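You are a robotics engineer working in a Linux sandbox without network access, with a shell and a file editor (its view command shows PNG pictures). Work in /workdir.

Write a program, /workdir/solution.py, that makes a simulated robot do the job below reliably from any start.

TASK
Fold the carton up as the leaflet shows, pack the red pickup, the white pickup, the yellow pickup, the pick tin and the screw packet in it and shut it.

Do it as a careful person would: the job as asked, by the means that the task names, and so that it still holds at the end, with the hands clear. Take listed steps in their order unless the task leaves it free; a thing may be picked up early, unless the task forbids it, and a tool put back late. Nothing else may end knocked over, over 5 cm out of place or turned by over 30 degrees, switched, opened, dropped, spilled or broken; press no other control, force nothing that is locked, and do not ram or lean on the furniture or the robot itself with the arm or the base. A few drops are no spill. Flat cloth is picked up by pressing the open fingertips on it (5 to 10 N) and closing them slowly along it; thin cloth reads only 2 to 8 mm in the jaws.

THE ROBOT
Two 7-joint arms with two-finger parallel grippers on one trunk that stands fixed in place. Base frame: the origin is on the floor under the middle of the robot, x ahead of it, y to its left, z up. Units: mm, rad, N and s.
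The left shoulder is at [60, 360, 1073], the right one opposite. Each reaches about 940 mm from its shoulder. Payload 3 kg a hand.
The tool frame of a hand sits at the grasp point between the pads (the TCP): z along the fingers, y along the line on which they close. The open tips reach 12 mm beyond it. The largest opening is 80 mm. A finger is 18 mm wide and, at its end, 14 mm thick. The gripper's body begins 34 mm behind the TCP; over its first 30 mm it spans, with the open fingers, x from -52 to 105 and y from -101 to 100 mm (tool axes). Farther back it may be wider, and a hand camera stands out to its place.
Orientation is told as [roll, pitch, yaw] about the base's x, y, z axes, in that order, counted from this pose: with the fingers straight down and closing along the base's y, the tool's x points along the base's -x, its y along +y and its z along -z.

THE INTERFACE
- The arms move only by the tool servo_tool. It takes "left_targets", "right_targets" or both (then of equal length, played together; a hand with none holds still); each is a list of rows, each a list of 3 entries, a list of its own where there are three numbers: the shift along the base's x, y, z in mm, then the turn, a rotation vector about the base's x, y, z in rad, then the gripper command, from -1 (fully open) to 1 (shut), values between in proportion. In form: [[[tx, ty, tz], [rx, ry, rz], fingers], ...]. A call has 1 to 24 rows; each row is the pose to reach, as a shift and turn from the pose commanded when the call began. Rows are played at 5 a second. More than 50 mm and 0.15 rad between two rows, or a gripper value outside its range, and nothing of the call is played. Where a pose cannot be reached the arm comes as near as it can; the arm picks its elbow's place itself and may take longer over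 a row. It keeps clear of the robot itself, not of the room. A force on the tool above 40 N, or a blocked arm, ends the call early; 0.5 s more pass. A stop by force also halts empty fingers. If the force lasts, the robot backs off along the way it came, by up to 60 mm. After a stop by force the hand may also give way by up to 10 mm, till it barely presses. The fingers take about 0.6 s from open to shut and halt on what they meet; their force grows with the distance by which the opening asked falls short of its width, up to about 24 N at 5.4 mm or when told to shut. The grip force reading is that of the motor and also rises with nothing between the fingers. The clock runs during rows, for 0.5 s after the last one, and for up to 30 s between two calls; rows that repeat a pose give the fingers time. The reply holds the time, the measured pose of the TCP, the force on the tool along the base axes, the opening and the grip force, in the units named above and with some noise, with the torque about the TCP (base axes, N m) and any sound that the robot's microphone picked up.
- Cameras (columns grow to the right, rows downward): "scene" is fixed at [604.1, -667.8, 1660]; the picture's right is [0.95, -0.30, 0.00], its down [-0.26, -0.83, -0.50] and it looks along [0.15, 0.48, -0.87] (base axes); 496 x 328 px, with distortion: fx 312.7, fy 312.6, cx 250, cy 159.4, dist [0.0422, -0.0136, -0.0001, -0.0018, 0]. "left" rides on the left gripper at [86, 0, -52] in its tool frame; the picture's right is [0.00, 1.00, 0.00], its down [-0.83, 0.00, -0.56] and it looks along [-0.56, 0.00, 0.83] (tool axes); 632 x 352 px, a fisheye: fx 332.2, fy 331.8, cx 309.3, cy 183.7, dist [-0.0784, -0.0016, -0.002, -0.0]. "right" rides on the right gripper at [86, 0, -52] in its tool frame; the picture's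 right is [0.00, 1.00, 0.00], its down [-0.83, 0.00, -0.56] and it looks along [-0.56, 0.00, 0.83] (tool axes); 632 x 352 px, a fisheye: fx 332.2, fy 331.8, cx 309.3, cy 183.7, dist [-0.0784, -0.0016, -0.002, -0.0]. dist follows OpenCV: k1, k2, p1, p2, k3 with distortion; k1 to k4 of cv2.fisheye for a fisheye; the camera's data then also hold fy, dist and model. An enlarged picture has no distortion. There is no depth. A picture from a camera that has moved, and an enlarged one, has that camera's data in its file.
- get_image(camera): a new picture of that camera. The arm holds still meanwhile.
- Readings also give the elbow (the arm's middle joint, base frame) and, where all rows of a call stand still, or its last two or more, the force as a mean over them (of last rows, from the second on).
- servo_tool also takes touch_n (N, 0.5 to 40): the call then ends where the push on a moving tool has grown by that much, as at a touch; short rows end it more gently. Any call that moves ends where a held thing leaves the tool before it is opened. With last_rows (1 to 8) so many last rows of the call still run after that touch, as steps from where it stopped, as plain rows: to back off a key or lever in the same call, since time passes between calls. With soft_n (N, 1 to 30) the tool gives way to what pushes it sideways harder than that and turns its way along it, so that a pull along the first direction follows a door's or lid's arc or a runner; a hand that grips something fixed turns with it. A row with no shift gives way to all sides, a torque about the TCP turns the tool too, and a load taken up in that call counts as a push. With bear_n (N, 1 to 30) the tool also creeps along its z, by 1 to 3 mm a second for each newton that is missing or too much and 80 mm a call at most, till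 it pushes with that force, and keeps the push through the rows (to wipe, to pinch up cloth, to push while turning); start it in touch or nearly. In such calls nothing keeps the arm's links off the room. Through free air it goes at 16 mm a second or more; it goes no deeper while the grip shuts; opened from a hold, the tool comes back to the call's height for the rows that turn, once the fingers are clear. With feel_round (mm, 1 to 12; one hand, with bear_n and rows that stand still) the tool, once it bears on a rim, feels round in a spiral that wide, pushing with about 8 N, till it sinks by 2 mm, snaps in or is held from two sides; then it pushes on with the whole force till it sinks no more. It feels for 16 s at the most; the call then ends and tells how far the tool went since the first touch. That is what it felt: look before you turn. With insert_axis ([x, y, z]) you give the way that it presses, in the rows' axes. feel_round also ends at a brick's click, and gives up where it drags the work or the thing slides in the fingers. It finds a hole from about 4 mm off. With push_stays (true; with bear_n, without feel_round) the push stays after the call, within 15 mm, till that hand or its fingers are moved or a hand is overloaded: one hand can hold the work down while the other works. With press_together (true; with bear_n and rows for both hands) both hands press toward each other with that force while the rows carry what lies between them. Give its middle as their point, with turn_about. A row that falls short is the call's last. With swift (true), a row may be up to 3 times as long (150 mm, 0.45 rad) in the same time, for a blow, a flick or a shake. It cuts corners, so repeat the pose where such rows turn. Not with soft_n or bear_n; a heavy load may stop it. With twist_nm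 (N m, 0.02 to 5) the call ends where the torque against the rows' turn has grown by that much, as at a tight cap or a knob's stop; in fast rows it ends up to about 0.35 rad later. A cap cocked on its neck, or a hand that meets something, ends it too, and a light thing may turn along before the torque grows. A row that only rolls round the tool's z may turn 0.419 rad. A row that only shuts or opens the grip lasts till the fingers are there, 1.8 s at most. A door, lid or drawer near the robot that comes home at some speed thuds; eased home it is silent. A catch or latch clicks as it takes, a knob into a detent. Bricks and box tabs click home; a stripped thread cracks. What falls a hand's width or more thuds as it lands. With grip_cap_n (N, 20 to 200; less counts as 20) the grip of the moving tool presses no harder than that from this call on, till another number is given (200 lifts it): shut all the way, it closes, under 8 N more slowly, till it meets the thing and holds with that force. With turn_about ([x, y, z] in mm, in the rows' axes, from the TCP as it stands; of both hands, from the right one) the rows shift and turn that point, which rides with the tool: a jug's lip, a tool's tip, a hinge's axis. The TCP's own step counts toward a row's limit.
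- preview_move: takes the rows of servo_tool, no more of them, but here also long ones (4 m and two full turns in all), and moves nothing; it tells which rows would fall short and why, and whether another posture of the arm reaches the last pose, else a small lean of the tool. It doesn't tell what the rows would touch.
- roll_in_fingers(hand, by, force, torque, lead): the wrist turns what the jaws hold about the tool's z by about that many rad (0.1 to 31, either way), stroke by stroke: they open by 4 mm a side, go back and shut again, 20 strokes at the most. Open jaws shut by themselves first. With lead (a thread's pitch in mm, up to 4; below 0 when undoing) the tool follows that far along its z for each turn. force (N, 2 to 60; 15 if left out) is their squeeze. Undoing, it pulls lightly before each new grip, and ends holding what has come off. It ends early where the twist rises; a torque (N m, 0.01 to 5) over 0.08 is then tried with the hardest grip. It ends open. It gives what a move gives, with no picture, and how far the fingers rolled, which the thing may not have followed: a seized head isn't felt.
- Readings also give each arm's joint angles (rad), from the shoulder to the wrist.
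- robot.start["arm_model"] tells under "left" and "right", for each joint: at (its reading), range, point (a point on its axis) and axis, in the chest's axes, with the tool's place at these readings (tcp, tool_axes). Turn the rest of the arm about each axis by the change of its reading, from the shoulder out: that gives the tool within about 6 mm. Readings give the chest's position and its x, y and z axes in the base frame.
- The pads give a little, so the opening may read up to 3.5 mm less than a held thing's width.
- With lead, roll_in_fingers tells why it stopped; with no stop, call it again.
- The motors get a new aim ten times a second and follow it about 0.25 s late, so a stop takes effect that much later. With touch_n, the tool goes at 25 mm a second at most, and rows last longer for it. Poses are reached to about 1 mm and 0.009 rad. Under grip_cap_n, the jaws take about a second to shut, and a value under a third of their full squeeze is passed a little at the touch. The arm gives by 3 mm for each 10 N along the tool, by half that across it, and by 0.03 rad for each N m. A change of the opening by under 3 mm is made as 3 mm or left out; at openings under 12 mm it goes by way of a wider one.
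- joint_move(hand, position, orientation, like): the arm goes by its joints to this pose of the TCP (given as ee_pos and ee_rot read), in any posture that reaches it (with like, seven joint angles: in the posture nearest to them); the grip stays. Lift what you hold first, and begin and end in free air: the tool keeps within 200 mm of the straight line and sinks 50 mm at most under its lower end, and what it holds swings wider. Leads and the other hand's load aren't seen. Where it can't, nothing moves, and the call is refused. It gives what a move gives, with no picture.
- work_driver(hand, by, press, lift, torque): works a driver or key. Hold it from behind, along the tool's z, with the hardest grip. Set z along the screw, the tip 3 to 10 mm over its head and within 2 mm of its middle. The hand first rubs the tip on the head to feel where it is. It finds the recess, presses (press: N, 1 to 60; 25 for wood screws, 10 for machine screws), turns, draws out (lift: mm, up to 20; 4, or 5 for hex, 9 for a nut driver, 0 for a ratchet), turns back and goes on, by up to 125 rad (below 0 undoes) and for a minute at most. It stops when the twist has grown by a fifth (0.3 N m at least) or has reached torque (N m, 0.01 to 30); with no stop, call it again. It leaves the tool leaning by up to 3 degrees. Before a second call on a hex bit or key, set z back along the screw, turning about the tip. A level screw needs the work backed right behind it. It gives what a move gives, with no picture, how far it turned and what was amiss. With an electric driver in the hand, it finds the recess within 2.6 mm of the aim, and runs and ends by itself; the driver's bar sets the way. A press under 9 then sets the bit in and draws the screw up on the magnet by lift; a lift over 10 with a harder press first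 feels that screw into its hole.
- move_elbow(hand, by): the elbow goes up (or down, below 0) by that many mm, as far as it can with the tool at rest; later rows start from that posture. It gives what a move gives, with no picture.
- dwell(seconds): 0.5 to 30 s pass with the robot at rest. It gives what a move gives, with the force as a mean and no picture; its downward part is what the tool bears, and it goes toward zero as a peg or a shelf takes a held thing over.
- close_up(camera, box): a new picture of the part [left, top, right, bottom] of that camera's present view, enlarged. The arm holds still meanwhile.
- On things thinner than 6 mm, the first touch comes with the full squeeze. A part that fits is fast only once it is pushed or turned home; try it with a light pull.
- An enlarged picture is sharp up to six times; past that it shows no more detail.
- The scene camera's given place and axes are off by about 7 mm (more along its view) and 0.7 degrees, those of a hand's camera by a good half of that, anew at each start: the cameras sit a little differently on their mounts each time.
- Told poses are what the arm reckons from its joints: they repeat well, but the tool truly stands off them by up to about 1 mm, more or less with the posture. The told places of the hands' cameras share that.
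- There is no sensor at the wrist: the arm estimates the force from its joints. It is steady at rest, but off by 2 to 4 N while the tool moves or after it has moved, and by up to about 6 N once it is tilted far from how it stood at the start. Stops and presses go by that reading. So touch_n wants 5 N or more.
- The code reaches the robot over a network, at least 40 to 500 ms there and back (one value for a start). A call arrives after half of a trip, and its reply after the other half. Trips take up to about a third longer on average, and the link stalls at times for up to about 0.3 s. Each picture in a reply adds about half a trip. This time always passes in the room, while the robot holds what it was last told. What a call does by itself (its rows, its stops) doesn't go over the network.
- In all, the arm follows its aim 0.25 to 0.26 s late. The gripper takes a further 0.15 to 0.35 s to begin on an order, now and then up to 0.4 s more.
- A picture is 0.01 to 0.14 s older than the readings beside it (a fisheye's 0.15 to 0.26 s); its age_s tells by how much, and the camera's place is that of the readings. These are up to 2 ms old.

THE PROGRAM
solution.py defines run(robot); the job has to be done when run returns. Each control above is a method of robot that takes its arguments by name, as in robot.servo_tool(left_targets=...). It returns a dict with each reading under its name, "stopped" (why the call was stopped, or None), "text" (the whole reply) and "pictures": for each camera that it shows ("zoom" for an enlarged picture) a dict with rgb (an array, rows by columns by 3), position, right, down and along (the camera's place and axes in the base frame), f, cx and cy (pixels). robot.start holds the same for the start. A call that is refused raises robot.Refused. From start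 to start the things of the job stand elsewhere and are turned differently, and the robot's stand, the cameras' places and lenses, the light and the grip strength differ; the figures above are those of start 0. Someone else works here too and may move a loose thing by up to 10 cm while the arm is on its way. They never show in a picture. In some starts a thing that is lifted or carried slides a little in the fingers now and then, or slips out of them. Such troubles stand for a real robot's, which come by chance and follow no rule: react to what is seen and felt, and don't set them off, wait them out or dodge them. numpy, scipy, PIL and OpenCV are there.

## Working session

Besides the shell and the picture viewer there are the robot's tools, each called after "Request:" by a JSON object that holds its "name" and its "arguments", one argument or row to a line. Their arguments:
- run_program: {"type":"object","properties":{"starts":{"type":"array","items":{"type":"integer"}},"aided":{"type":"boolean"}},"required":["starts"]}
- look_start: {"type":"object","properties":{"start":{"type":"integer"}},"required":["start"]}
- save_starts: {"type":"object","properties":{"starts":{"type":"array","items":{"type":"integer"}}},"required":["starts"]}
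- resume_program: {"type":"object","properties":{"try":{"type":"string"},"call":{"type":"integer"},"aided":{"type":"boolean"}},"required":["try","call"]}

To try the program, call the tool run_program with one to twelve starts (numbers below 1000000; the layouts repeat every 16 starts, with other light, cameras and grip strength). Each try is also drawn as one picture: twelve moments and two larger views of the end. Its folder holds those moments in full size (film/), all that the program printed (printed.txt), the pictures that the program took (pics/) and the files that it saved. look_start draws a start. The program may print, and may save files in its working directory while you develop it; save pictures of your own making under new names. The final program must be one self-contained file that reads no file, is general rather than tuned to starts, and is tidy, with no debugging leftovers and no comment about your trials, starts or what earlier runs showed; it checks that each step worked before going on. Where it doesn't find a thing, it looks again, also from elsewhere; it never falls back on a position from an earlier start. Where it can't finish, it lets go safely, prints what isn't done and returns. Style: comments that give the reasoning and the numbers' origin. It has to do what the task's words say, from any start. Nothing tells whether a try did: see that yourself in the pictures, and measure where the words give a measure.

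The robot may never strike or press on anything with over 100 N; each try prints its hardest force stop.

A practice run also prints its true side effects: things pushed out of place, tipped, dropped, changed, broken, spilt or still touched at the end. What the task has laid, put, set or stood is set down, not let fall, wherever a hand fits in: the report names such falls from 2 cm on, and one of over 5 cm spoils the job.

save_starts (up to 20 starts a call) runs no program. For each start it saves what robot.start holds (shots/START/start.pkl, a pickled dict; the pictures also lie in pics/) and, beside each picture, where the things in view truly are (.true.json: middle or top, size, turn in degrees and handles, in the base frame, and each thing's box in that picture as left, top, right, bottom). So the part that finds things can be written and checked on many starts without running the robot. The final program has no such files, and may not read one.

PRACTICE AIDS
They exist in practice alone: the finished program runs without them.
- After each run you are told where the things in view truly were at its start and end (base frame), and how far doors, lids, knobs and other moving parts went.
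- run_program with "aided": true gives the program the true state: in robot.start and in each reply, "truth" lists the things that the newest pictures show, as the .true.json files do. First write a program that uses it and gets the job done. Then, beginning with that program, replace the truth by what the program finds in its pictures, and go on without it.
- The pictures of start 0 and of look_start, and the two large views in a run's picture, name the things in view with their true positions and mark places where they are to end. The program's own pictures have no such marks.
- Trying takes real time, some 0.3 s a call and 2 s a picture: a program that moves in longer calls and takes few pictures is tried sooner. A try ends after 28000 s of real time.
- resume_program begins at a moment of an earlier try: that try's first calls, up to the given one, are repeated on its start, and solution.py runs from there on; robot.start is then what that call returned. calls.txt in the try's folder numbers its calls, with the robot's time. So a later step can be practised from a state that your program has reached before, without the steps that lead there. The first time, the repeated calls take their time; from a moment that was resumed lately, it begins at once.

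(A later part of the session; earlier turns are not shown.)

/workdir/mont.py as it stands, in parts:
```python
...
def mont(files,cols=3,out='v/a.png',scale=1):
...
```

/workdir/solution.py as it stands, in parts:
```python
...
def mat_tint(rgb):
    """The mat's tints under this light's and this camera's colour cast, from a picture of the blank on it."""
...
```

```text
truly, parts that move: carton right back ear turns from 90 (shut) to 0 (open) degrees: 0 at the start, -8.1 to 162.4 on the way, 89.4 at the end; carton right side turns from 90 (shut) to 0 (open) degrees: 0 at the start, 0 to 140.7 on the way, 89.8 at the end; carton back wall turns from 90 (shut) to 0 (open) degrees: -0 at the start, -0.3 to 90.7 on the way, 87.6 at the end; carton right lid wing turns from 90 (shut) to 0 (open) degrees: 0 at the start, 0 to 169.9 on the way, 96.9 at the end; carton right front ear turns from 90 (shut) to 0 (open) degrees: -0 at the start, -8 to 127 on the way, 89.6 at the end; carton lid turns from 90 (shut) to 0 (open) degrees: 0 at the start, -3 to 94.2 on the way, 94.2 at the end; carton front wall turns from 90 (shut) to 0 (open) degrees: -0 at the start, -0.1 to 93.7 on the way, 89.4 at the end; carton wall top turns from 90 (shut) to 0 (open) degrees: -0 at the start, -0.6 to 98.4 on the way, 90.1 at the end
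The carton is folded, packed and shut.

start 209: the program ran to its end; ended at 1174 s after 561 calls; force stops 0; side effects: none; picture: runs/131_start209/film.png
truly, at the start (base frame, mm): carton middle [738.0, -274.0, 741.0], turned 164.0 degrees; red pickup middle [874.0, 105.0, 758.0], turned -84.0 degrees; carton inside top [738.0, -276.0, 743.0], turned 164.0 degrees; white pickup middle [816.0, 95.0, 758.0], turned -93.0 degrees; yellow pickup middle [759.0, 86.0, 758.0], turned -86.0 degrees; pick tin middle [683.0, 130.0, 757.0], turned -78.0 degrees; screw packet middle [686.0, 50.0, 757.0], turned -94.0 degrees; carton right side middle [631.0, -244.0, 741.0], turned to 0.0 degrees (shut 90.0, open 0.0); carton right back ear middle [601.0, -350.0, 741.0], turned to 0.0 degrees (shut 90.0, open 0.0); carton right front ear middle [663.0, -136.0, 741.0], turned to -0.0 degrees (shut 90.0, open 0.0); carton right lid wing middle [580.0, -458.0, 741.0], turned to 0.0 degrees (shut 90.0, open 0.0); carton back wall middle [708.0, -381.0, 741.0], turned to -0.0 degrees (shut 90.0, open 0.0); carton front wall middle [769.0, -167.0, 741.0], turned to -0.0 degrees (shut 90.0, open 0.0); grey t-shirt middle [765.0, 306.0, 781.0], its own corners (two of the hem, then the upper outer ends) [[629.0, 350.0, 742.0], [765.0, 324.0, 741.0], [679.0, 229.0, 743.0], [695.0, 384.0, 741.0]], the middle of its top edge [904.0, 297.0, 749.0], 13% lying open; carton wall top middle [777.0, -141.0, 741.0], turned to -0.0 degrees (shut 90.0, open 0.0); packing board middle [769.0, 92.0, 744.0], turned -88.0 degrees
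truly, at the end (base frame, mm): carton middle [682.0, -129.0, 741.0], turned 180.0 degrees; red pickup middle [641.0, -101.0, 752.0], turned -90.0 degrees; carton inside top [682.0, -131.0, 743.0], turned 180.0 degrees; white pickup middle [681.0, -99.0, 752.0], turned -90.0 degrees; yellow pickup middle [721.0, -100.0, 752.0], turned -90.0 degrees; pick tin middle [711.0, -174.0, 751.0], turned -39.0 degrees; screw packet middle [642.0, -171.0, 751.0], turned -94.0 degrees; grey t-shirt middle [765.0, 306.0, 781.0], its own corners (two of the hem, then the upper outer ends) [[629.0, 350.0, 742.0], [765.0, 324.0, 741.0], [679.0, 229.0, 743.0], [695.0, 384.0, 741.0]], the middle of its top edge [904.0, 297.0, 749.0], 13% lying open; carton wall top middle [682.0, -45.0, 791.0], turned to 87.8 degrees (shut 90.0, open 0.0); carton front wall middle [682.0, -42.0, 766.0], turned to 89.4 degrees (shut 90.0, open 0.0); packing board middle [769.0, 92.0, 744.0], turned -88.0 degrees; carton inner wall middle [682.0, -49.0, 767.0], turned to 91.3 degrees (shut 90.0, open 0.0); carton lid flap middle [682.0, -54.0, 769.0], turned to 86.6 degrees (shut 90.0, open 0.0); carton right side middle [596.0, -129.0, 766.0], turned to 90.7 degrees (shut 90.0, open 0.0); carton right lid wing middle [602.0, -133.0, 771.0], turned to 96.8 degrees (shut 90.0, open 0.0); carton lid middle [682.0, -136.0, 790.0], turned to 93.1 degrees (shut 90.0, open 0.0)
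truly, parts that move: carton right side turns from 90 (shut) to 0 (open) degrees: 0 at the start, 0 to 140.4 on the way, 90.7 at the end; carton right back ear turns from 90 (shut) to 0 (open) degrees: 0 at the start, -7.6 to 162.5 on the way, 89.5 at the end; carton right front ear turns from 90 (shut) to 0 (open) degrees: -0 at the start, -7.5 to 126.9 on the way, 89.6 at the end; carton right lid wing turns from 90 (shut) to 0 (open) degrees: 0 at the start, -1.4 to 170.5 on the way, 96.8 at the end; carton back wall turns from 90 (shut) to 0 (open) degrees: -0 at the start, -0.3 to 90.7 on the way, 87.5 at the end; carton front wall turns from 90 (shut) to 0 (open) degrees: -0 at the start, -0.1 to 94 on the way, 89.4 at the end; carton wall top turns from 90 (shut) to 0 (open) degrees: -0 at the start, -0.5 to 98.6 on the way, 87.8 at the end; carton inner wall turns from 90 (shut) to 0 (open) degrees: -0 at the start, -0 to 107.8 on the way, 91.3 at the end
The carton is folded, packed and shut.

start 245: the program ran to its end; ended at 1193 s after 550 calls; force stops 0; side effects: none; picture: runs/131_start245/film.png
truly, at the start (base frame, mm): carton middle [711.0, -220.0, 741.0], turned 172.0 degrees; red pickup middle [826.0, 85.0, 758.0], turned -105.0 degrees; carton inside top [711.0, -221.0, 743.0], turned 172.0 degrees; white pickup middle [769.0, 97.0, 758.0], turned -114.0 degrees; yellow pickup middle [711.0, 108.0, 758.0], turned -107.0 degrees; pick tin middle [656.0, 176.0, 757.0], turned -99.0 degrees; screw packet middle [630.0, 100.0, 757.0], turned -115.0 degrees; grey t-shirt middle [715.0, 356.0, 781.0], its own corners (two of the hem, then the upper outer ends) [[579.0, 400.0, 742.0], [715.0, 374.0, 741.0], [629.0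, 279.0, 743.0], [645.0, 434.0, 741.0]], the middle of its top edge [854.0, 347.0, 749.0], 13% lying open; carton right side middle [601.0, -204.0, 741.0], turned to 0.0 degrees (shut 90.0, open 0.0); carton right back ear middle [585.0, -314.0, 741.0], turned to 0.0 degrees (shut 90.0, open 0.0); carton right front ear middle [617.0, -93.0, 741.0], turned to -0.0 degrees (shut 90.0, open 0.0); carton right lid wing middle [580.0, -424.0, 741.0], turned to 0.0 degrees (shut 90.0, open 0.0); carton back wall middle [695.0, -330.0, 741.0], turned to -0.0 degrees (shut 90.0, open 0.0); packing board middle [724.0, 110.0, 744.0], turned -109.0 degrees; carton front wall middle [727.0, -110.0, 741.0], turned to -0.0 degrees (shut 90.0, open 0.0); carton wall top middle [731.0, -82.0, 741.0], turned to -0.0 degrees (shut 90.0, open 0.0)
truly, at the end (base frame, mm): carton middle [627.0, -129.0, 741.0], turned -179.0 degrees; red pickup middle [584.0, -102.0, 752.0], turned -89.0 degrees; carton inside top [627.0, -131.0, 743.0], turned -179.0 degrees; white pickup middle [623.0, -99.0, 752.0], turned -89.0 degrees; yellow pickup middle [664.0, -101.0, 752.0], turned -89.0 degrees; pick tin middle [655.0, -175.0, 751.0], turned -58.0 degrees; screw packet middle [588.0, -172.0, 751.0], turned -88.0 degrees; grey t-shirt middle [715.0, 356.0, 781.0], its own corners (two of the hem, then the upper outer ends) [[579.0, 400.0, 742.0], [715.0, 374.0, 741.0], [629.0, 279.0, 743.0], [645.0, 434.0, 741.0]], the middle of its top edge [854.0, 347.0, 749.0], 13% lying open; carton wall top middle [626.0, -45.0, 791.0], turned to 90.0 degrees (shut 90.0, open 0.0); packing board middle [724.0, 110.0, 744.0], turned -109.0 degrees; carton front wall middle [626.0, -42.0, 766.0], turned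 to 89.4 degrees (shut 90.0, open 0.0); carton inner wall middle [626.0, -49.0, 766.0], turned to 89.2 degrees (shut 90.0, open 0.0); carton right side middle [540.0, -130.0, 766.0], turned to 89.6 degrees (shut 90.0, open 0.0); carton right lid wing middle [547.0, -134.0, 770.0], turned to 97.2 degrees (shut 90.0, open 0.0); carton lid middle [627.0, -136.0, 789.0], turned to 93.2 degrees (shut 90.0, open 0.0); carton right back ear middle [569.0, -213.0, 766.0], turned to 89.4 degrees (shut 90.0, open 0.0)
truly, parts that move: carton right side turns from 90 (shut) to 0 (open) degrees: 0 at the start, 0 to 140.3 on the way, 89.6 at the end; carton right back ear turns from 90 (shut) to 0 (open) degrees: 0 at the start, -7.3 to 164.9 on the way, 89.4 at the end; carton right front ear turns from 90 (shut) to 0 (open) degrees: -0 at the start, -7.2 to 127.9 on the way, 89.6 at the end; carton right lid wing turns from 90 (shut) to 0 (open) degrees: 0 at the start, 0 to 170.8 on the way, 97.2 at the end; carton back wall turns from 90 (shut) to 0 (open) degrees: -0 at the start, -0.6 to 90.7 on the way, 87.5 at the end; carton front wall turns from 90 (shut) to 0 (open) degrees: -0 at the start, -1.9 to 94.2 on the way, 89.4 at the end; carton wall top turns from 90 (shut) to 0 (open) degrees: -0 at the start, -0.5 to 98.7 on the way, 90 at the end; carton left side turns from 90 (shut) to 0 (open) degrees: 0 at the start, -0.1 to 143.9 on the way, 91 at the end
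The carton is folded, packed and shut.

start 294: the program ran to its end; ended at 1135 s after 560 calls; force stops 0; side effects: none; picture: runs/131_start294/film.png
truly, at the start (base frame, mm): carton middle [697.0, -191.0, 741.0], turned -150.0 degrees; red pickup middle [822.0, 212.0, 758.0], turned -70.0 degrees; carton inside top [697.0, -192.0, 743.0], turned -150.0 degrees; white pickup middle [769.0, 189.0, 758.0], turned -79.0 degrees; yellow pickup middle [715.0, 165.0, 758.0], turned -72.0 degrees; pick tin middle [631.0, 190.0, 757.0], turned -64.0 degrees; screw packet middle [653.0, 113.0, 757.0], turned -80.0 degrees; grey t-shirt middle [715.0, 456.0, 781.0], its own corners (two of the hem, then the upper outer ends) [[579.0, 500.0, 742.0], [715.0, 474.0, 741.0], [629.0, 379.0, 743.0], [645.0, 534.0, 741.0]], the middle of its top edge [854.0, 447.0, 749.0], 13% lying open; carton right side middle [601.0, -247.0, 741.0], turned to 0.0 degrees (shut 90.0, open 0.0); carton front wall middle [640.0, -95.0, 741.0], turned to -0.0 degrees (shut 90.0, open 0.0); carton right front ear middle [544.0, -150.0, 741.0], turned to -0.0 degrees (shut 90.0, open 0.0); carton wall top middle [626.0, -71.0, 741.0], turned to -0.0 degrees (shut 90.0, open 0.0); carton back wall middle [753.0, -287.0, 741.0], turned to -0.0 degrees (shut 90.0, open 0.0); carton right back ear middle [657.0, -342.0, 741.0], turned to 0.0 degrees (shut 90.0, open 0.0); carton inner wall middle [612.0, -47.0, 741.0], turned to -0.0 degrees (shut 90.0, open 0.0); carton left side middle [792.0, -134.0, 741.0], turned to 0.0 degrees (shut 90.0, open 0.0)
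truly, at the end (base frame, mm): carton middle [625.0, -128.0, 741.0], turned -180.0 degrees; red pickup middle [584.0, -99.0, 752.0], turned -89.0 degrees; carton inside top [625.0, -130.0, 743.0], turned -180.0 degrees; white pickup middle [624.0, -99.0, 752.0], turned -90.0 degrees; yellow pickup middle [665.0, -99.0, 752.0], turned -90.0 degrees; pick tin middle [653.0, -173.0, 751.0], turned -24.0 degrees; screw packet middle [585.0, -171.0, 751.0], turned -90.0 degrees; packing board middle [724.0, 174.0, 744.0], turned -74.0 degrees; carton wall top middle [625.0, -45.0, 791.0], turned to 89.1 degrees (shut 90.0, open 0.0); carton front wall middle [625.0, -41.0, 766.0], turned to 89.4 degrees (shut 90.0, open 0.0); carton inner wall middle [625.0, -48.0, 766.0], turned to 90.1 degrees (shut 90.0, open 0.0); grey t-shirt middle [715.0, 456.0, 781.0], its own corners (two of the hem, then the upper outer ends) [[579.0, 500.0, 742.0], [715.0, 474.0, 741.0], [629.0, 379.0, 743.0], [645.0, 534.0, 741.0]], the middle of its top edge [854.0, 447.0, 749.0], 13% lying open; carton right side middle [539.0, -128.0, 766.0], turned to 90.4 degrees (shut 90.0, open 0.0); carton right lid wing middle [546.0, -132.0, 770.0], turned to 97.6 degrees (shut 90.0, open 0.0); carton lid middle [625.0, -135.0, 789.0], turned to 93.5 degrees (shut 90.0, open 0.0); carton right back ear middle [566.0, -211.0, 766.0], turned to 91.2 degrees (shut 90.0, open 0.0)
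truly, parts that move: carton right side turns from 90 (shut) to 0 (open) degrees: 0 at the start, 0 to 140.7 on the way, 90.4 at the end; carton front wall turns from 90 (shut) to 0 (open) degrees: -0 at the start, -0.3 to 93.8 on the way, 89.4 at the end; carton right front ear turns from 90 (shut) to 0 (open) degrees: -0 at the start, -8.1 to 128.4 on the way, 89.6 at the end; carton wall top turns from 90 (shut) to 0 (open) degrees: -0 at the start, -0.6 to 98.7 on the way, 89.1 at the end; carton back wall turns from 90 (shut) to 0 (open) degrees: -0 at the start, -0.6 to 90.7 on the way, 87.6 at the end; carton right back ear turns from 90 (shut) to 0 (open) degrees: 0 at the start, -8.2 to 162.9 on the way, 91.2 at the end; carton inner wall turns from 90 (shut) to 0 (open) degrees: -0 at the start, -0 to 107.1 on the way, 90.1 at the end; carton left side turns from 90 (shut) to 0 (open) degrees: 0 at the start, -0.1 to 144.5 on the way, 90.9 at the end
Trouble with packing the white pickup: it slipped out of the fingers.
The carton is folded, packed and shut.

start 243: the program ran to its end; ended at 1039 s after 518 calls; force stops 0; side effects: none; picture: runs/131_start243/film.png
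truly, at the start (base frame, mm): carton middle [742.0, -175.0, 741.0], turned 173.0 degrees; red pickup middle [619.0, 231.0, 758.0], turned 77.0 degrees; carton inside top [742.0, -177.0, 743.0], turned 173.0 degrees; white pickup middle [677.0, 221.0, 758.0], turned 68.0 degrees; yellow pickup middle [734.0, 211.0, 758.0], turned 75.0 degrees; pick tin middle [791.0, 145.0, 757.0], turned 83.0 degrees; screw packet middle [815.0, 221.0, 757.0], turned 67.0 degrees; carton right side middle [632.0, -161.0, 741.0], turned to 0.0 degrees (shut 90.0, open 0.0); carton right front ear middle [646.0, -49.0, 741.0], turned to -0.0 degrees (shut 90.0, open 0.0); carton right back ear middle [618.0, -271.0, 741.0], turned to 0.0 degrees (shut 90.0, open 0.0); carton front wall middle [756.0, -64.0, 741.0], turned to -0.0 degrees (shut 90.0, open 0.0); carton wall top middle [760.0, -37.0, 741.0], turned to -0.0 degrees (shut 90.0, open 0.0); carton inner wall middle [763.0, -10.0, 741.0], turned to 0.0 degrees (shut 90.0, open 0.0); carton back wall middle [728.0, -285.0, 741.0], turned to -0.0 degrees (shut 90.0, open 0.0); grey t-shirt middle [715.0, 456.0, 781.0], its own corners (two of the hem, then the upper outer ends) [[579.0, 500.0, 742.0], [715.0, 474.0, 741.0], [629.0, 379.0, 743.0], [645.0, 534.0, 741.0]], the middle of its top edge [854.0, 447.0, 749.0], 13% lying open; packing board middle [722.0, 209.0, 744.0], turned 73.0 degrees
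truly, at the end (base frame, mm): carton middle [627.0, -130.0, 741.0], turned -179.0 degrees; red pickup middle [580.0, -101.0, 752.0], turned 91.0 degrees; carton inside top [627.0, -131.0, 743.0], turned -179.0 degrees; white pickup middle [621.0, -98.0, 752.0], turned 90.0 degrees; yellow pickup middle [661.0, -101.0, 752.0], turned 91.0 degrees; pick tin middle [650.0, -175.0, 751.0], turned 123.0 degrees; screw packet middle [587.0, -171.0, 751.0], turned 90.0 degrees; packing board middle [722.0, 209.0, 744.0], turned 73.0 degrees; carton wall top middle [625.0, -46.0, 791.0], turned to 88.3 degrees (shut 90.0, open 0.0); carton right front ear middle [568.0, -47.0, 766.0], turned to 89.6 degrees (shut 90.0, open 0.0); carton front wall middle [625.0, -43.0, 766.0], turned to 89.4 degrees (shut 90.0, open 0.0); carton inner wall middle [626.0, -50.0, 767.0], turned to 90.9 degrees (shut 90.0, open 0.0); grey t-shirt middle [715.0, 456.0, 781.0], its own corners (two of the hem, then the upper outer ends) [[579.0, 500.0, 742.0], [715.0, 474.0, 741.0], [629.0, 379.0, 743.0], [645.0, 534.0, 741.0]], the middle of its top edge [854.0, 447.0, 749.0], 13% lying open; carton right side middle [540.0, -131.0, 766.0], turned to 89.3 degrees (shut 90.0, open 0.0); carton right lid wing middle [547.0, -135.0, 771.0], turned to 97.0 degrees (shut 90.0, open 0.0); carton lid middle [627.0, -137.0, 789.0], turned to 93.2 degrees (shut 90.0, open 0.0)
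truly, parts that move: carton right side turns from 90 (shut) to 0 (open) degrees: 0 at the start, 0 to 140.7 on the way, 89.3 at the end; carton right front ear turns from 90 (shut) to 0 (open) degrees: -0 at the start, -8 to 124.5 on the way, 89.6 at the end; carton right back ear turns from 90 (shut) to 0 (open) degrees: 0 at the start, -8.1 to 163.7 on the way, 89.4 at the end; carton front wall turns from 90 (shut) to 0 (open) degrees: -0 at the start, -1.5 to 94.2 on the way, 89.4 at the end; carton wall top turns from 90 (shut) to 0 (open) degrees: -0 at the start, -0.5 to 98.1 on the way, 88.3 at the end; carton inner wall turns from 90 (shut) to 0 (open) degrees: 0 at the start, 0 to 106.6 on the way, 90.9 at the end; carton back wall turns from 90 (shut) to 0 (open) degrees: -0 at the start, -0.5 to 90.7 on the way, 87.5 at the end; carton right lid wing turns from 90 (shut) to 0 (open) degrees: 0 at the start, 0 to 171 on the way, 97 at the end
The carton is folded, packed and shut.

start 278: the program ran to its end; ended at 1105 s after 525 calls; force stops 0; side effects: none; picture: runs/131_start278/film.png
truly, at the start (base frame, mm): carton middle [697.0, -191.0, 741.0], turned -150.0 degrees; red pickup middle [822.0, 212.0, 758.0], turned -70.0 degrees; carton inside top [697.0, -192.0, 743.0], turned -150.0 degrees; white pickup middle [769.0, 189.0, 758.0], turned -79.0 degrees; yellow pickup middle [715.0, 165.0, 758.0], turned -72.0 degrees; pick tin middle [631.0, 190.0, 757.0], turned -64.0 degrees; screw packet middle [653.0, 113.0, 757.0], turned -80.0 degrees; carton right side middle [601.0, -247.0, 741.0], turned to 0.0 degrees (shut 90.0, open 0.0); carton front wall middle [640.0, -95.0, 741.0], turned to -0.0 degrees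 (shut 90.0, open 0.0); carton right front ear middle [544.0, -150.0, 741.0], turned to -0.0 degrees (shut 90.0, open 0.0); carton wall top middle [626.0, -71.0, 741.0], turned to -0.0 degrees (shut 90.0, open 0.0); carton back wall middle [753.0, -287.0, 741.0], turned to -0.0 degrees (shut 90.0, open 0.0); carton inner wall middle [612.0, -47.0, 741.0], turned to -0.0 degrees (shut 90.0, open 0.0); carton right back ear middle [657.0, -342.0, 741.0], turned to 0.0 degrees (shut 90.0, open 0.0); carton left side middle [792.0, -134.0, 741.0], turned to 0.0 degrees (shut 90.0, open 0.0); carton left front ear middle [735.0, -38.0, 741.0], turned to -0.0 degrees (shut 90.0, open 0.0)
truly, at the end (base frame, mm): carton middle [625.0, -127.0, 741.0], turned -179.0 degrees; red pickup middle [582.0, -103.0, 752.0], turned -89.0 degrees; carton inside top [625.0, -129.0, 743.0], turned -179.0 degrees; white pickup middle [622.0, -99.0, 752.0], turned -89.0 degrees; yellow pickup middle [662.0, -101.0, 752.0], turned -89.0 degrees; pick tin middle [655.0, -175.0, 751.0], turned -24.0 degrees; screw packet middle [586.0, -174.0, 751.0], turned -92.0 degrees; packing board middle [724.0, 174.0, 744.0], turned -74.0 degrees; carton wall top middle [623.0, -44.0, 791.0], turned to 89.1 degrees (shut 90.0, open 0.0); carton front wall middle [623.0, -40.0, 766.0], turned to 89.4 degrees (shut 90.0, open 0.0); carton inner wall middle [623.0, -47.0, 766.0], turned to 90.1 degrees (shut 90.0, open 0.0); grey t-shirt middle [715.0, 456.0, 781.0], its own corners (two of the hem, then the upper outer ends) [[579.0, 500.0, 742.0], [715.0, 474.0, 741.0], [629.0, 379.0, 743.0], [645.0, 534.0, 741.0]], the middle of its top edge [854.0, 447.0, 749.0], 13% lying open; carton right side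 middle [538.0, -129.0, 766.0], turned to 89.5 degrees (shut 90.0, open 0.0); carton right lid wing middle [545.0, -133.0, 770.0], turned to 97.0 degrees (shut 90.0, open 0.0); carton lid middle [625.0, -134.0, 789.0], turned to 93.8 degrees (shut 90.0, open 0.0); carton right back ear middle [567.0, -212.0, 766.0], turned to 89.4 degrees (shut 90.0, open 0.0)
truly, parts that move: carton right side turns from 90 (shut) to 0 (open) degrees: 0 at the start, 0 to 140.5 on the way, 89.5 at the end; carton front wall turns from 90 (shut) to 0 (open) degrees: -0 at the start, -1.3 to 94.2 on the way, 89.4 at the end; carton right front ear turns from 90 (shut) to 0 (open) degrees: -0 at the start, -7.5 to 126.1 on the way, 89.6 at the end; carton wall top turns from 90 (shut) to 0 (open) degrees: -0 at the start, -0.6 to 98.6 on the way, 89.1 at the end; carton back wall turns from 90 (shut) to 0 (open) degrees: -0 at the start, -0.3 to 90.7 on the way, 87.5 at the end; carton inner wall turns from 90 (shut) to 0 (open) degrees: -0 at the start, -0 to 108.7 on the way, 90.1 at the end; carton right back ear turns from 90 (shut) to 0 (open) degrees: 0 at the start, -7.7 to 165 on the way, 89.4 at the end; carton left side turns from 90 (shut) to 0 (open) degrees: 0 at the start, -0.1 to 144.7 on the way, 91 at the end
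The carton is folded, packed and shut.

start 311: the program ran to its end; ended at 1162 s after 587 calls; force stops 0; side effects: none; picture: runs/131_start311/film.png
truly, at the start (base frame, mm): carton middle [696.0, -274.0, 741.0], turned -154.0 degrees; red pickup middle [820.0, 140.0, 758.0], turned -87.0 degrees; carton inside top [697.0, -276.0, 743.0], turned -154.0 degrees; white pickup middle [762.0, 134.0, 758.0], turned -96.0 degrees; yellow pickup middle [704.0, 127.0, 758.0], turned -89.0 degrees; pick tin middle [631.0, 174.0, 757.0], turned -81.0 degrees; screw packet middle [629.0, 94.0, 757.0], turned -97.0 degrees; grey t-shirt middle [715.0, 356.0, 781.0], its own corners (two of the hem, then the upper outer ends) [[579.0, 400.0, 742.0], [715.0, 374.0, 741.0], [629.0, 279.0, 743.0], [645.0, 434.0, 741.0]], the middle of its top edge [854.0, 347.0, 749.0], 13% lying open; carton right side middle [596.0, -322.0, 741.0], turned to 0.0 degrees (shut 90.0, open 0.0); carton right front ear middle [548.0, -220.0, 741.0], turned to -0.0 degrees (shut 90.0, open 0.0); carton front wall middle [648.0, -174.0, 741.0], turned to -0.0 degrees (shut 90.0, open 0.0); carton wall top middle [636.0, -148.0, 741.0], turned to -0.0 degrees (shut 90.0, open 0.0); carton right back ear middle [644.0, -422.0, 741.0], turned to 0.0 degrees (shut 90.0, open 0.0); carton inner wall middle [624.0, -124.0, 741.0], turned to 0.0 degrees (shut 90.0, open 0.0); packing board middle [715.0, 133.0, 744.0], turned -91.0 degrees; carton back wall middle [744.0, -375.0, 741.0], turned to -0.0 degrees (shut 90.0, open 0.0)
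truly, at the end (base frame, mm): carton middle [626.0, -129.0, 741.0], turned -180.0 degrees; red pickup middle [586.0, -103.0, 752.0], turned -89.0 degrees; carton inside top [626.0, -131.0, 743.0], turned -180.0 degrees; white pickup middle [623.0, -98.0, 752.0], turned -90.0 degrees; yellow pickup middle [664.0, -102.0, 752.0], turned -90.0 degrees; pick tin middle [656.0, -176.0, 751.0], turned -41.0 degrees; screw packet middle [586.0, -174.0, 751.0], turned -90.0 degrees; packing board middle [715.0, 133.0, 744.0], turned -91.0 degrees; grey t-shirt middle [715.0, 356.0, 781.0], its own corners (two of the hem, then the upper outer ends) [[579.0, 400.0, 742.0], [715.0, 374.0, 741.0], [629.0, 279.0, 743.0], [645.0, 434.0, 741.0]], the middle of its top edge [854.0, 347.0, 749.0], 13% lying open; carton wall top middle [626.0, -46.0, 791.0], turned to 90.2 degrees (shut 90.0, open 0.0); carton front wall middle [626.0, -42.0, 766.0], turned to 89.4 degrees (shut 90.0, open 0.0); carton inner wall middle [626.0, -50.0, 766.0], turned to 88.9 degrees (shut 90.0, open 0.0); carton right side middle [540.0, -130.0, 766.0], turned to 90.5 degrees (shut 90.0, open 0.0); carton right lid wing middle [547.0, -134.0, 770.0], turned to 97.5 degrees (shut 90.0, open 0.0); carton lid middle [626.0, -136.0, 789.0], turned to 93.4 degrees (shut 90.0, open 0.0); carton right back ear middle [568.0, -213.0, 766.0], turned to 89.5 degrees (shut 90.0, open 0.0)
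truly, parts that move: carton right side turns from 90 (shut) to 0 (open) degrees: 0 at the start, 0 to 140.5 on the way, 90.5 at the end; carton right front ear turns from 90 (shut) to 0 (open) degrees: -0 at the start, -7.7 to 123 on the way, 89.6 at the end; carton front wall turns from 90 (shut) to 0 (open) degrees: -0 at the start, -1.2 to 93.9 on the way, 89.4 at the end; carton wall top turns from 90 (shut) to 0 (open) degrees: -0 at the start, -0.6 to 98.5 on the way, 90.2 at the end; carton right back ear turns from 90 (shut) to 0 (open) degrees: 0 at the start, -7.8 to 163.4 on the way, 89.5 at the end; carton inner wall turns from 90 (shut) to 0 (open) degrees: 0 at the start, 0 to 108.2 on the way, 88.9 at the end; carton back wall turns from 90 (shut) to 0 (open) degrees: -0 at the start, -0.6 to 90.6 on the way, 87.5 at the end; carton left side turns from 90 (shut) to 0 (open) degrees: 0 at the start, -0.1 to 144.5 on the way, 91 at the end
Trouble with packing the screw packet: it is not in the fingers.
Trouble with packing the screw packet: it is not in the fingers.
The carton is folded, packed and shut.

start 305: the program ran to its end; ended at 1228 s after 570 calls; force stops 0; side effects: none; picture: runs/131_start305/film.png
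truly, at the start (base frame, mm): carton middle [738.0, -274.0, 741.0], turned 164.0 degrees; red pickup middle [874.0, 105.0, 758.0], turned -84.0 degrees; carton inside top [738.0, -276.0, 743.0], turned 164.0 degrees; white pickup middle [816.0, 96.0, 758.0], turned -93.0 degrees; yellow pickup middle [759.0, 86.0, 758.0], turned -86.0 degrees; pick tin middle [683.0, 130.0, 757.0], turned -78.0 degrees; screw packet middle [686.0, 50.0, 757.0], turned -94.0 degrees; grey t-shirt middle [765.0, 306.0, 781.0], its own corners (two of the hem, then the upper outer ends) [[629.0, 350.0, 742.0], [765.0, 324.0, 741.0], [679.0, 229.0, 743.0], [695.0, 385.0, 741.0]], the middle of its top edge [904.0, 297.0, 749.0], 13% lying open; carton right back ear middle [601.0, -350.0, 741.0], turned to 0.0 degrees (shut 90.0, open 0.0); packing board middle [769.0, 92.0, 744.0], turned -88.0 degrees; carton right side middle [631.0, -243.0, 741.0], turned to 0.0 degrees (shut 90.0, open 0.0); carton right lid wing middle [580.0, -458.0, 741.0], turned to 0.0 degrees (shut 90.0, open 0.0); carton back wall middle [708.0, -381.0, 741.0], turned to -0.0 degrees (shut 90.0, open 0.0); carton right front ear middle [663.0, -135.0, 741.0], turned to -0.0 degrees (shut 90.0, open 0.0); carton lid middle [678.0, -483.0, 741.0], turned to 0.0 degrees (shut 90.0, open 0.0); carton front wall middle [769.0, -167.0, 741.0], turned to -0.0 degrees (shut 90.0, open 0.0)
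truly, at the end (base frame, mm): carton middle [678.0, -128.0, 741.0], turned -180.0 degrees; red pickup middle [637.0, -103.0, 752.0], turned -90.0 degrees; carton inside top [678.0, -130.0, 743.0], turned -180.0 degrees; white pickup middle [677.0, -99.0, 752.0], turned -90.0 degrees; yellow pickup middle [717.0, -101.0, 752.0], turned -90.0 degrees; pick tin middle [706.0, -176.0, 751.0], turned -39.0 degrees; screw packet middle [640.0, -176.0, 751.0], turned -90.0 degrees; grey t-shirt middle [765.0, 306.0, 781.0], its own corners (two of the hem, then the upper outer ends) [[629.0, 350.0, 742.0], [765.0, 324.0, 741.0], [679.0, 229.0, 743.0], [695.0, 385.0, 741.0]], the middle of its top edge [904.0, 297.0, 749.0], 13% lying open; carton wall top middle [678.0, -45.0, 790.0], turned to 91.2 degrees (shut 90.0, open 0.0); carton front wall middle [677.0, -41.0, 766.0], turned to 89.4 degrees (shut 90.0, open 0.0); packing board middle [769.0, 92.0, 744.0], turned -88.0 degrees; carton inner wall middle [678.0, -48.0, 766.0], turned to 87.9 degrees (shut 90.0, open 0.0); carton right side middle [592.0, -128.0, 766.0], turned to 90.8 degrees (shut 90.0, open 0.0); carton right lid wing middle [598.0, -132.0, 771.0], turned to 97.2 degrees (shut 90.0, open 0.0); carton lid middle [678.0, -135.0, 790.0], turned to 92.9 degrees (shut 90.0, open 0.0); carton right back ear middle [620.0, -212.0, 766.0], turned to 89.5 degrees (shut 90.0, open 0.0)
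truly, parts that move: carton right back ear turns from 90 (shut) to 0 (open) degrees: 0 at the start, -7.6 to 163.2 on the way, 89.5 at the end; carton right side turns from 90 (shut) to 0 (open) degrees: 0 at the start, 0 to 140.4 on the way, 90.8 at the end; carton right lid wing turns from 90 (shut) to 0 (open) degrees: 0 at the start, 0 to 170.3 on the way, 97.2 at the end; carton back wall turns from 90 (shut) to 0 (open) degrees: -0 at the start, -0.6 to 90.7 on the way, 87.5 at the end; carton right front ear turns from 90 (shut) to 0 (open) degrees: -0 at the start, -7.5 to 125.8 on the way, 89.6 at the end; carton lid turns from 90 (shut) to 0 (open) degrees: 0 at the start, -3.2 to 92.9 on the way, 92.9 at the end; carton front wall turns from 90 (shut) to 0 (open) degrees: -0 at the start, -0.6 to 93.6 on the way, 89.4 at the end; carton wall top turns from 90 (shut) to 0 (open) degrees: -0 at the start, -0.5 to 98.3 on the way, 91.2 at the end
The carton is folded, packed and shut.

start 296: the program ran to its end; ended at 1248 s after 556 calls; force stops 0; side effects: none; picture: runs/131_start296/film.png
truly, at the start (base frame, mm): carton middle [721.0, -164.0, 741.0], turned 173.0 degrees; red pickup middle [840.0, 157.0, 758.0], turned -94.0 degrees; carton inside top [720.0, -166.0, 743.0], turned 173.0 degrees; white pickup middle [781.0, 157.0, 758.0], turned -103.0 degrees; yellow pickup middle [723.0, 157.0, 758.0], turned -96.0 degrees; pick tin middle [656.0, 213.0, 757.0], turned -88.0 degrees; screw packet middle [645.0, 133.0, 757.0], turned -104.0 degrees; carton right back ear middle [596.0, -259.0, 741.0], turned to 0.0 degrees (shut 90.0, open 0.0); carton back wall middle [706.0, -274.0, 741.0], turned to -0.0 degrees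 (shut 90.0, open 0.0); carton right lid wing middle [592.0, -370.0, 741.0], turned to 0.0 degrees (shut 90.0, open 0.0); carton right side middle [610.0, -150.0, 741.0], turned to 0.0 degrees (shut 90.0, open 0.0); carton lid middle [692.0, -380.0, 741.0], turned to 0.0 degrees (shut 90.0, open 0.0); carton left back ear middle [816.0, -288.0, 741.0], turned to 0.0 degrees (shut 90.0, open 0.0); carton right front ear middle [625.0, -38.0, 741.0], turned to -0.0 degrees (shut 90.0, open 0.0); carton left lid wing middle [792.0, -396.0, 741.0], turned to 0.0 degrees (shut 90.0, open 0.0); carton lid flap middle [679.0, -480.0, 741.0], turned to 0.0 degrees (shut 90.0, open 0.0)
truly, at the end (base frame, mm): carton middle [631.0, -125.0, 741.0], turned -179.0 degrees; red pickup middle [585.0, -101.0, 752.0], turned -90.0 degrees; carton inside top [631.0, -127.0, 743.0], turned -179.0 degrees; white pickup middle [625.0, -98.0, 752.0], turned -90.0 degrees; yellow pickup middle [664.0, -99.0, 752.0], turned -90.0 degrees; pick tin middle [654.0, -171.0, 751.0], turned -47.0 degrees; screw packet middle [593.0, -170.0, 751.0], turned -88.0 degrees; packing board middle [735.0, 161.0, 744.0], turned -98.0 degrees; carton wall top middle [630.0, -42.0, 791.0], turned to 89.8 degrees (shut 90.0, open 0.0); carton front wall middle [630.0, -39.0, 766.0], turned to 89.4 degrees (shut 90.0, open 0.0); carton inner wall middle [630.0, -46.0, 766.0], turned to 89.3 degrees (shut 90.0, open 0.0); grey t-shirt middle [715.0, 456.0, 781.0], its own corners (two of the hem, then the upper outer ends) [[579.0, 500.0, 742.0], [715.0, 474.0, 741.0], [629.0, 379.0, 743.0], [645.0, 534.0, 741.0]], the middle of its top edge [854.0, 447.0, 749.0], 13% lying open; carton right side middle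 [545.0, -126.0, 766.0], turned to 90.0 degrees (shut 90.0, open 0.0); carton right lid wing middle [552.0, -130.0, 770.0], turned to 97.8 degrees (shut 90.0, open 0.0); carton lid middle [631.0, -132.0, 789.0], turned to 93.7 degrees (shut 90.0, open 0.0); carton right back ear middle [573.0, -209.0, 766.0], turned to 89.4 degrees (shut 90.0, open 0.0)
truly, parts that move: carton right back ear turns from 90 (shut) to 0 (open) degrees: 0 at the start, -7 to 163.6 on the way, 89.4 at the end; carton back wall turns from 90 (shut) to 0 (open) degrees: -0 at the start, -0.5 to 90.6 on the way, 87.5 at the end; carton right lid wing turns from 90 (shut) to 0 (open) degrees: 0 at the start, 0 to 171 on the way, 97.8 at the end; carton right side turns from 90 (shut) to 0 (open) degrees: 0 at the start, 0 to 140.1 on the way, 90 at the end; carton lid turns from 90 (shut) to 0 (open) degrees: 0 at the start, -3 to 93.7 on the way, 93.7 at the end; carton left back ear turns from 90 (shut) to 0 (open) degrees: 0 at the start, -15.8 to 162.5 on the way, 89.5 at the end; carton right front ear turns from 90 (shut) to 0 (open) degrees: -0 at the start, -6.9 to 122.7 on the way, 89.6 at the end; carton left lid wing turns from 90 (shut) to 0 (open) degrees: 0 at the start, -0.7 to 170.6 on the way, 97.5 at the end
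The carton is folded, packed and shut.

start 230: the program ran to its end; ended at 1082 s after 522 calls; force stops 0; side effects: none; picture: runs/131_start230/film.png
truly, at the start (base frame, mm): carton middle [697.0, -191.0, 741.0], turned -150.0 degrees; red pickup middle [822.0, 212.0, 758.0], turned -70.0 degrees; carton inside top [697.0, -192.0, 743.0], turned -150.0 degrees; white pickup middle [769.0, 189.0, 758.0], turned -79.0 degrees; yellow pickup middle [715.0, 165.0, 758.0], turned -72.0 degrees; pick tin middle [631.0, 190.0, 757.0], turned -64.0 degrees; screw packet middle [653.0, 113.0, 757.0], turned -80.0 degrees; packing board middle [724.0, 174.0, 744.0], turned -74.0 degrees; carton right front ear middle [544.0, -150.0, 741.0], turned to -0.0 degrees (shut 90.0, open 0.0); carton right side middle [601.0, -247.0, 741.0], turned to 0.0 degrees (shut 90.0, open 0.0); grey t-shirt middle [715.0, 456.0, 781.0], its own corners (two of the hem, then the upper outer ends) [[579.0, 500.0, 742.0], [715.0, 474.0, 741.0], [629.0, 379.0, 743.0], [645.0, 534.0, 741.0]], the middle of its top edge [854.0, 447.0, 749.0], 13% lying open; carton inner wall middle [612.0, -47.0, 741.0], turned to -0.0 degrees (shut 90.0, open 0.0); carton front wall middle [640.0, -95.0, 741.0], turned to -0.0 degrees (shut 90.0, open 0.0); carton wall top middle [626.0, -71.0, 741.0], turned to -0.0 degrees (shut 90.0, open 0.0); carton right back ear middle [657.0, -342.0, 741.0], turned to 0.0 degrees (shut 90.0, open 0.0); carton left front ear middle [735.0, -38.0, 741.0], turned to -0.0 degrees (shut 90.0, open 0.0)
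truly, at the end (base frame, mm): carton middle [627.0, -128.0, 741.0], turned -180.0 degrees; red pickup middle [584.0, -100.0, 752.0], turned -90.0 degrees; carton inside top [627.0, -129.0, 743.0], turned -180.0 degrees; white pickup middle [625.0, -98.0, 752.0], turned -90.0 degrees; yellow pickup middle [664.0, -99.0, 752.0], turned -90.0 degrees; pick tin middle [655.0, -174.0, 751.0], turned -24.0 degrees; screw packet middle [587.0, -171.0, 751.0], turned -91.0 degrees; packing board middle [724.0, 174.0, 744.0], turned -74.0 degrees; carton wall top middle [626.0, -44.0, 790.0], turned to 90.9 degrees (shut 90.0, open 0.0); carton front wall middle [626.0, -41.0, 766.0], turned to 89.4 degrees (shut 90.0, open 0.0); carton inner wall middle [626.0, -48.0, 766.0], turned to 88.3 degrees (shut 90.0, open 0.0); grey t-shirt middle [715.0, 456.0, 781.0], its own corners (two of the hem, then the upper outer ends) [[579.0, 500.0, 742.0], [715.0, 474.0, 741.0], [629.0, 379.0, 743.0], [645.0, 534.0, 741.0]], the middle of its top edge [854.0, 447.0, 749.0], 13% lying open; carton right side middle [540.0, -128.0, 766.0], turned to 90.0 degrees (shut 90.0, open 0.0); carton right lid wing middle [547.0, -132.0, 772.0], turned to 97.0 degrees (shut 90.0, open 0.0); carton lid middle [627.0, -135.0, 790.0], turned to 92.6 degrees (shut 90.0, open 0.0); carton right back ear middle [568.0, -212.0, 766.0], turned to 89.4 degrees (shut 90.0, open 0.0)
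truly, parts that move: carton right front ear turns from 90 (shut) to 0 (open) degrees: -0 at the start, -8.2 to 128.5 on the way, 89.6 at the end; carton right side turns from 90 (shut) to 0 (open) degrees: 0 at the start, 0 to 140.9 on the way, 90 at the end; carton inner wall turns from 90 (shut) to 0 (open) degrees: -0 at the start, -0 to 109.2 on the way, 88.3 at the end; carton front wall turns from 90 (shut) to 0 (open) degrees: -0 at the start, -0.7 to 93.9 on the way, 89.4 at the end; carton wall top turns from 90 (shut) to 0 (open) degrees: -0 at the start, -0.6 to 98.7 on the way, 90.9 at the end; carton right back ear turns from 90 (shut) to 0 (open) degrees: 0 at the start, -8.3 to 163.1 on the way, 89.4 at the end; carton left front ear turns from 90 (shut) to 0 (open) degrees: -0 at the start, -17.3 to 121.2 on the way, 89.6 at the end; carton back wall turns from 90 (shut) to 0 (open) degrees: -0 at the start, -0.3 to 90.7 on the way, 87.4 at the end
The carton is folded, packed and shut.
```

```bash
cd /workdir && cp solution.py final_131.py && cp -r src src_131 && ls runs/131_start271/pics | grep png | tr '\n' ' '; python3 - <<'E'
import glob,numpy as np,solution as N
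from PIL import Image
from mont import mont
fs=[f for f in sorted(glob.glob('runs/131_start271/pics/*_right.png'))][1:4]+[sorted(glob.glob('runs/131_start232/pics/*_right.png'))[1]]
mont(fs,cols=2,scale=.8)
for f in fs:
    rgb=np.array(Image.open(f).convert('RGB')); print(f,N.mat_tint(rgb),(rgb.max(2)>250).mean().round(2),np.median(rgb[150:200,280:340].reshape(-1,3),0),np.percentile(rgb[...,1],[10,50,90]))
# share of clipped pixels in every run's pictures
R=[]
for d in sorted(glob.glob('runs/1[23]*_start*')):
    for h in('right','left'):
        c=[(np.array(Image.open(f).convert('RGB'))[...,0]>250).mean() for f in sorted(glob.glob(f'{d}/pics/*_{h}.png'))[1:24:3]]
        if c: R.append((round(float(np.mean(c)),2),round(float(max(c)),2),d[5:],h))
print(sorted(R)[-8:])
E
```

```text
000_left.png 000_right.png 000_scene.png 005_right.png 009_right.png 013_right.png 018_right.png 022_right.png 026_right.png runs/131_start271/pics/005_right.png [-0.00621636 -0.08337621] 0.37 [233. 180. 119.] [125. 227. 255.]
runs/131_start271/pics/009_right.png [ 0.04147073 -0.06388462] 0.34 [124. 123. 102.] [130. 225. 255.]
runs/131_start271/pics/013_right.png [-0.0083677  -0.08419336] 0.35 [254. 209. 142.] [ 52. 205. 255.]
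runs/131_start232/pics/005_right.png [-0.04495286 -0.02605475] 0.0 [199. 165. 127.] [ 52. 170. 221.]
[(0.08, 0.26, '131_start209', 'left'), (0.09, 0.26, '122_start94', 'left'), (0.11, 0.24, '122_start99', 'right'), (0.13, 0.21, '131_start278', 'right'), (0.15, 0.3, '131_start296', 'left'), (0.15, 0.31, '131_start245', 'right'), (0.24, 0.35, '123_start133', 'right'), (0.36, 0.36, '131_start271', 'right')]
```

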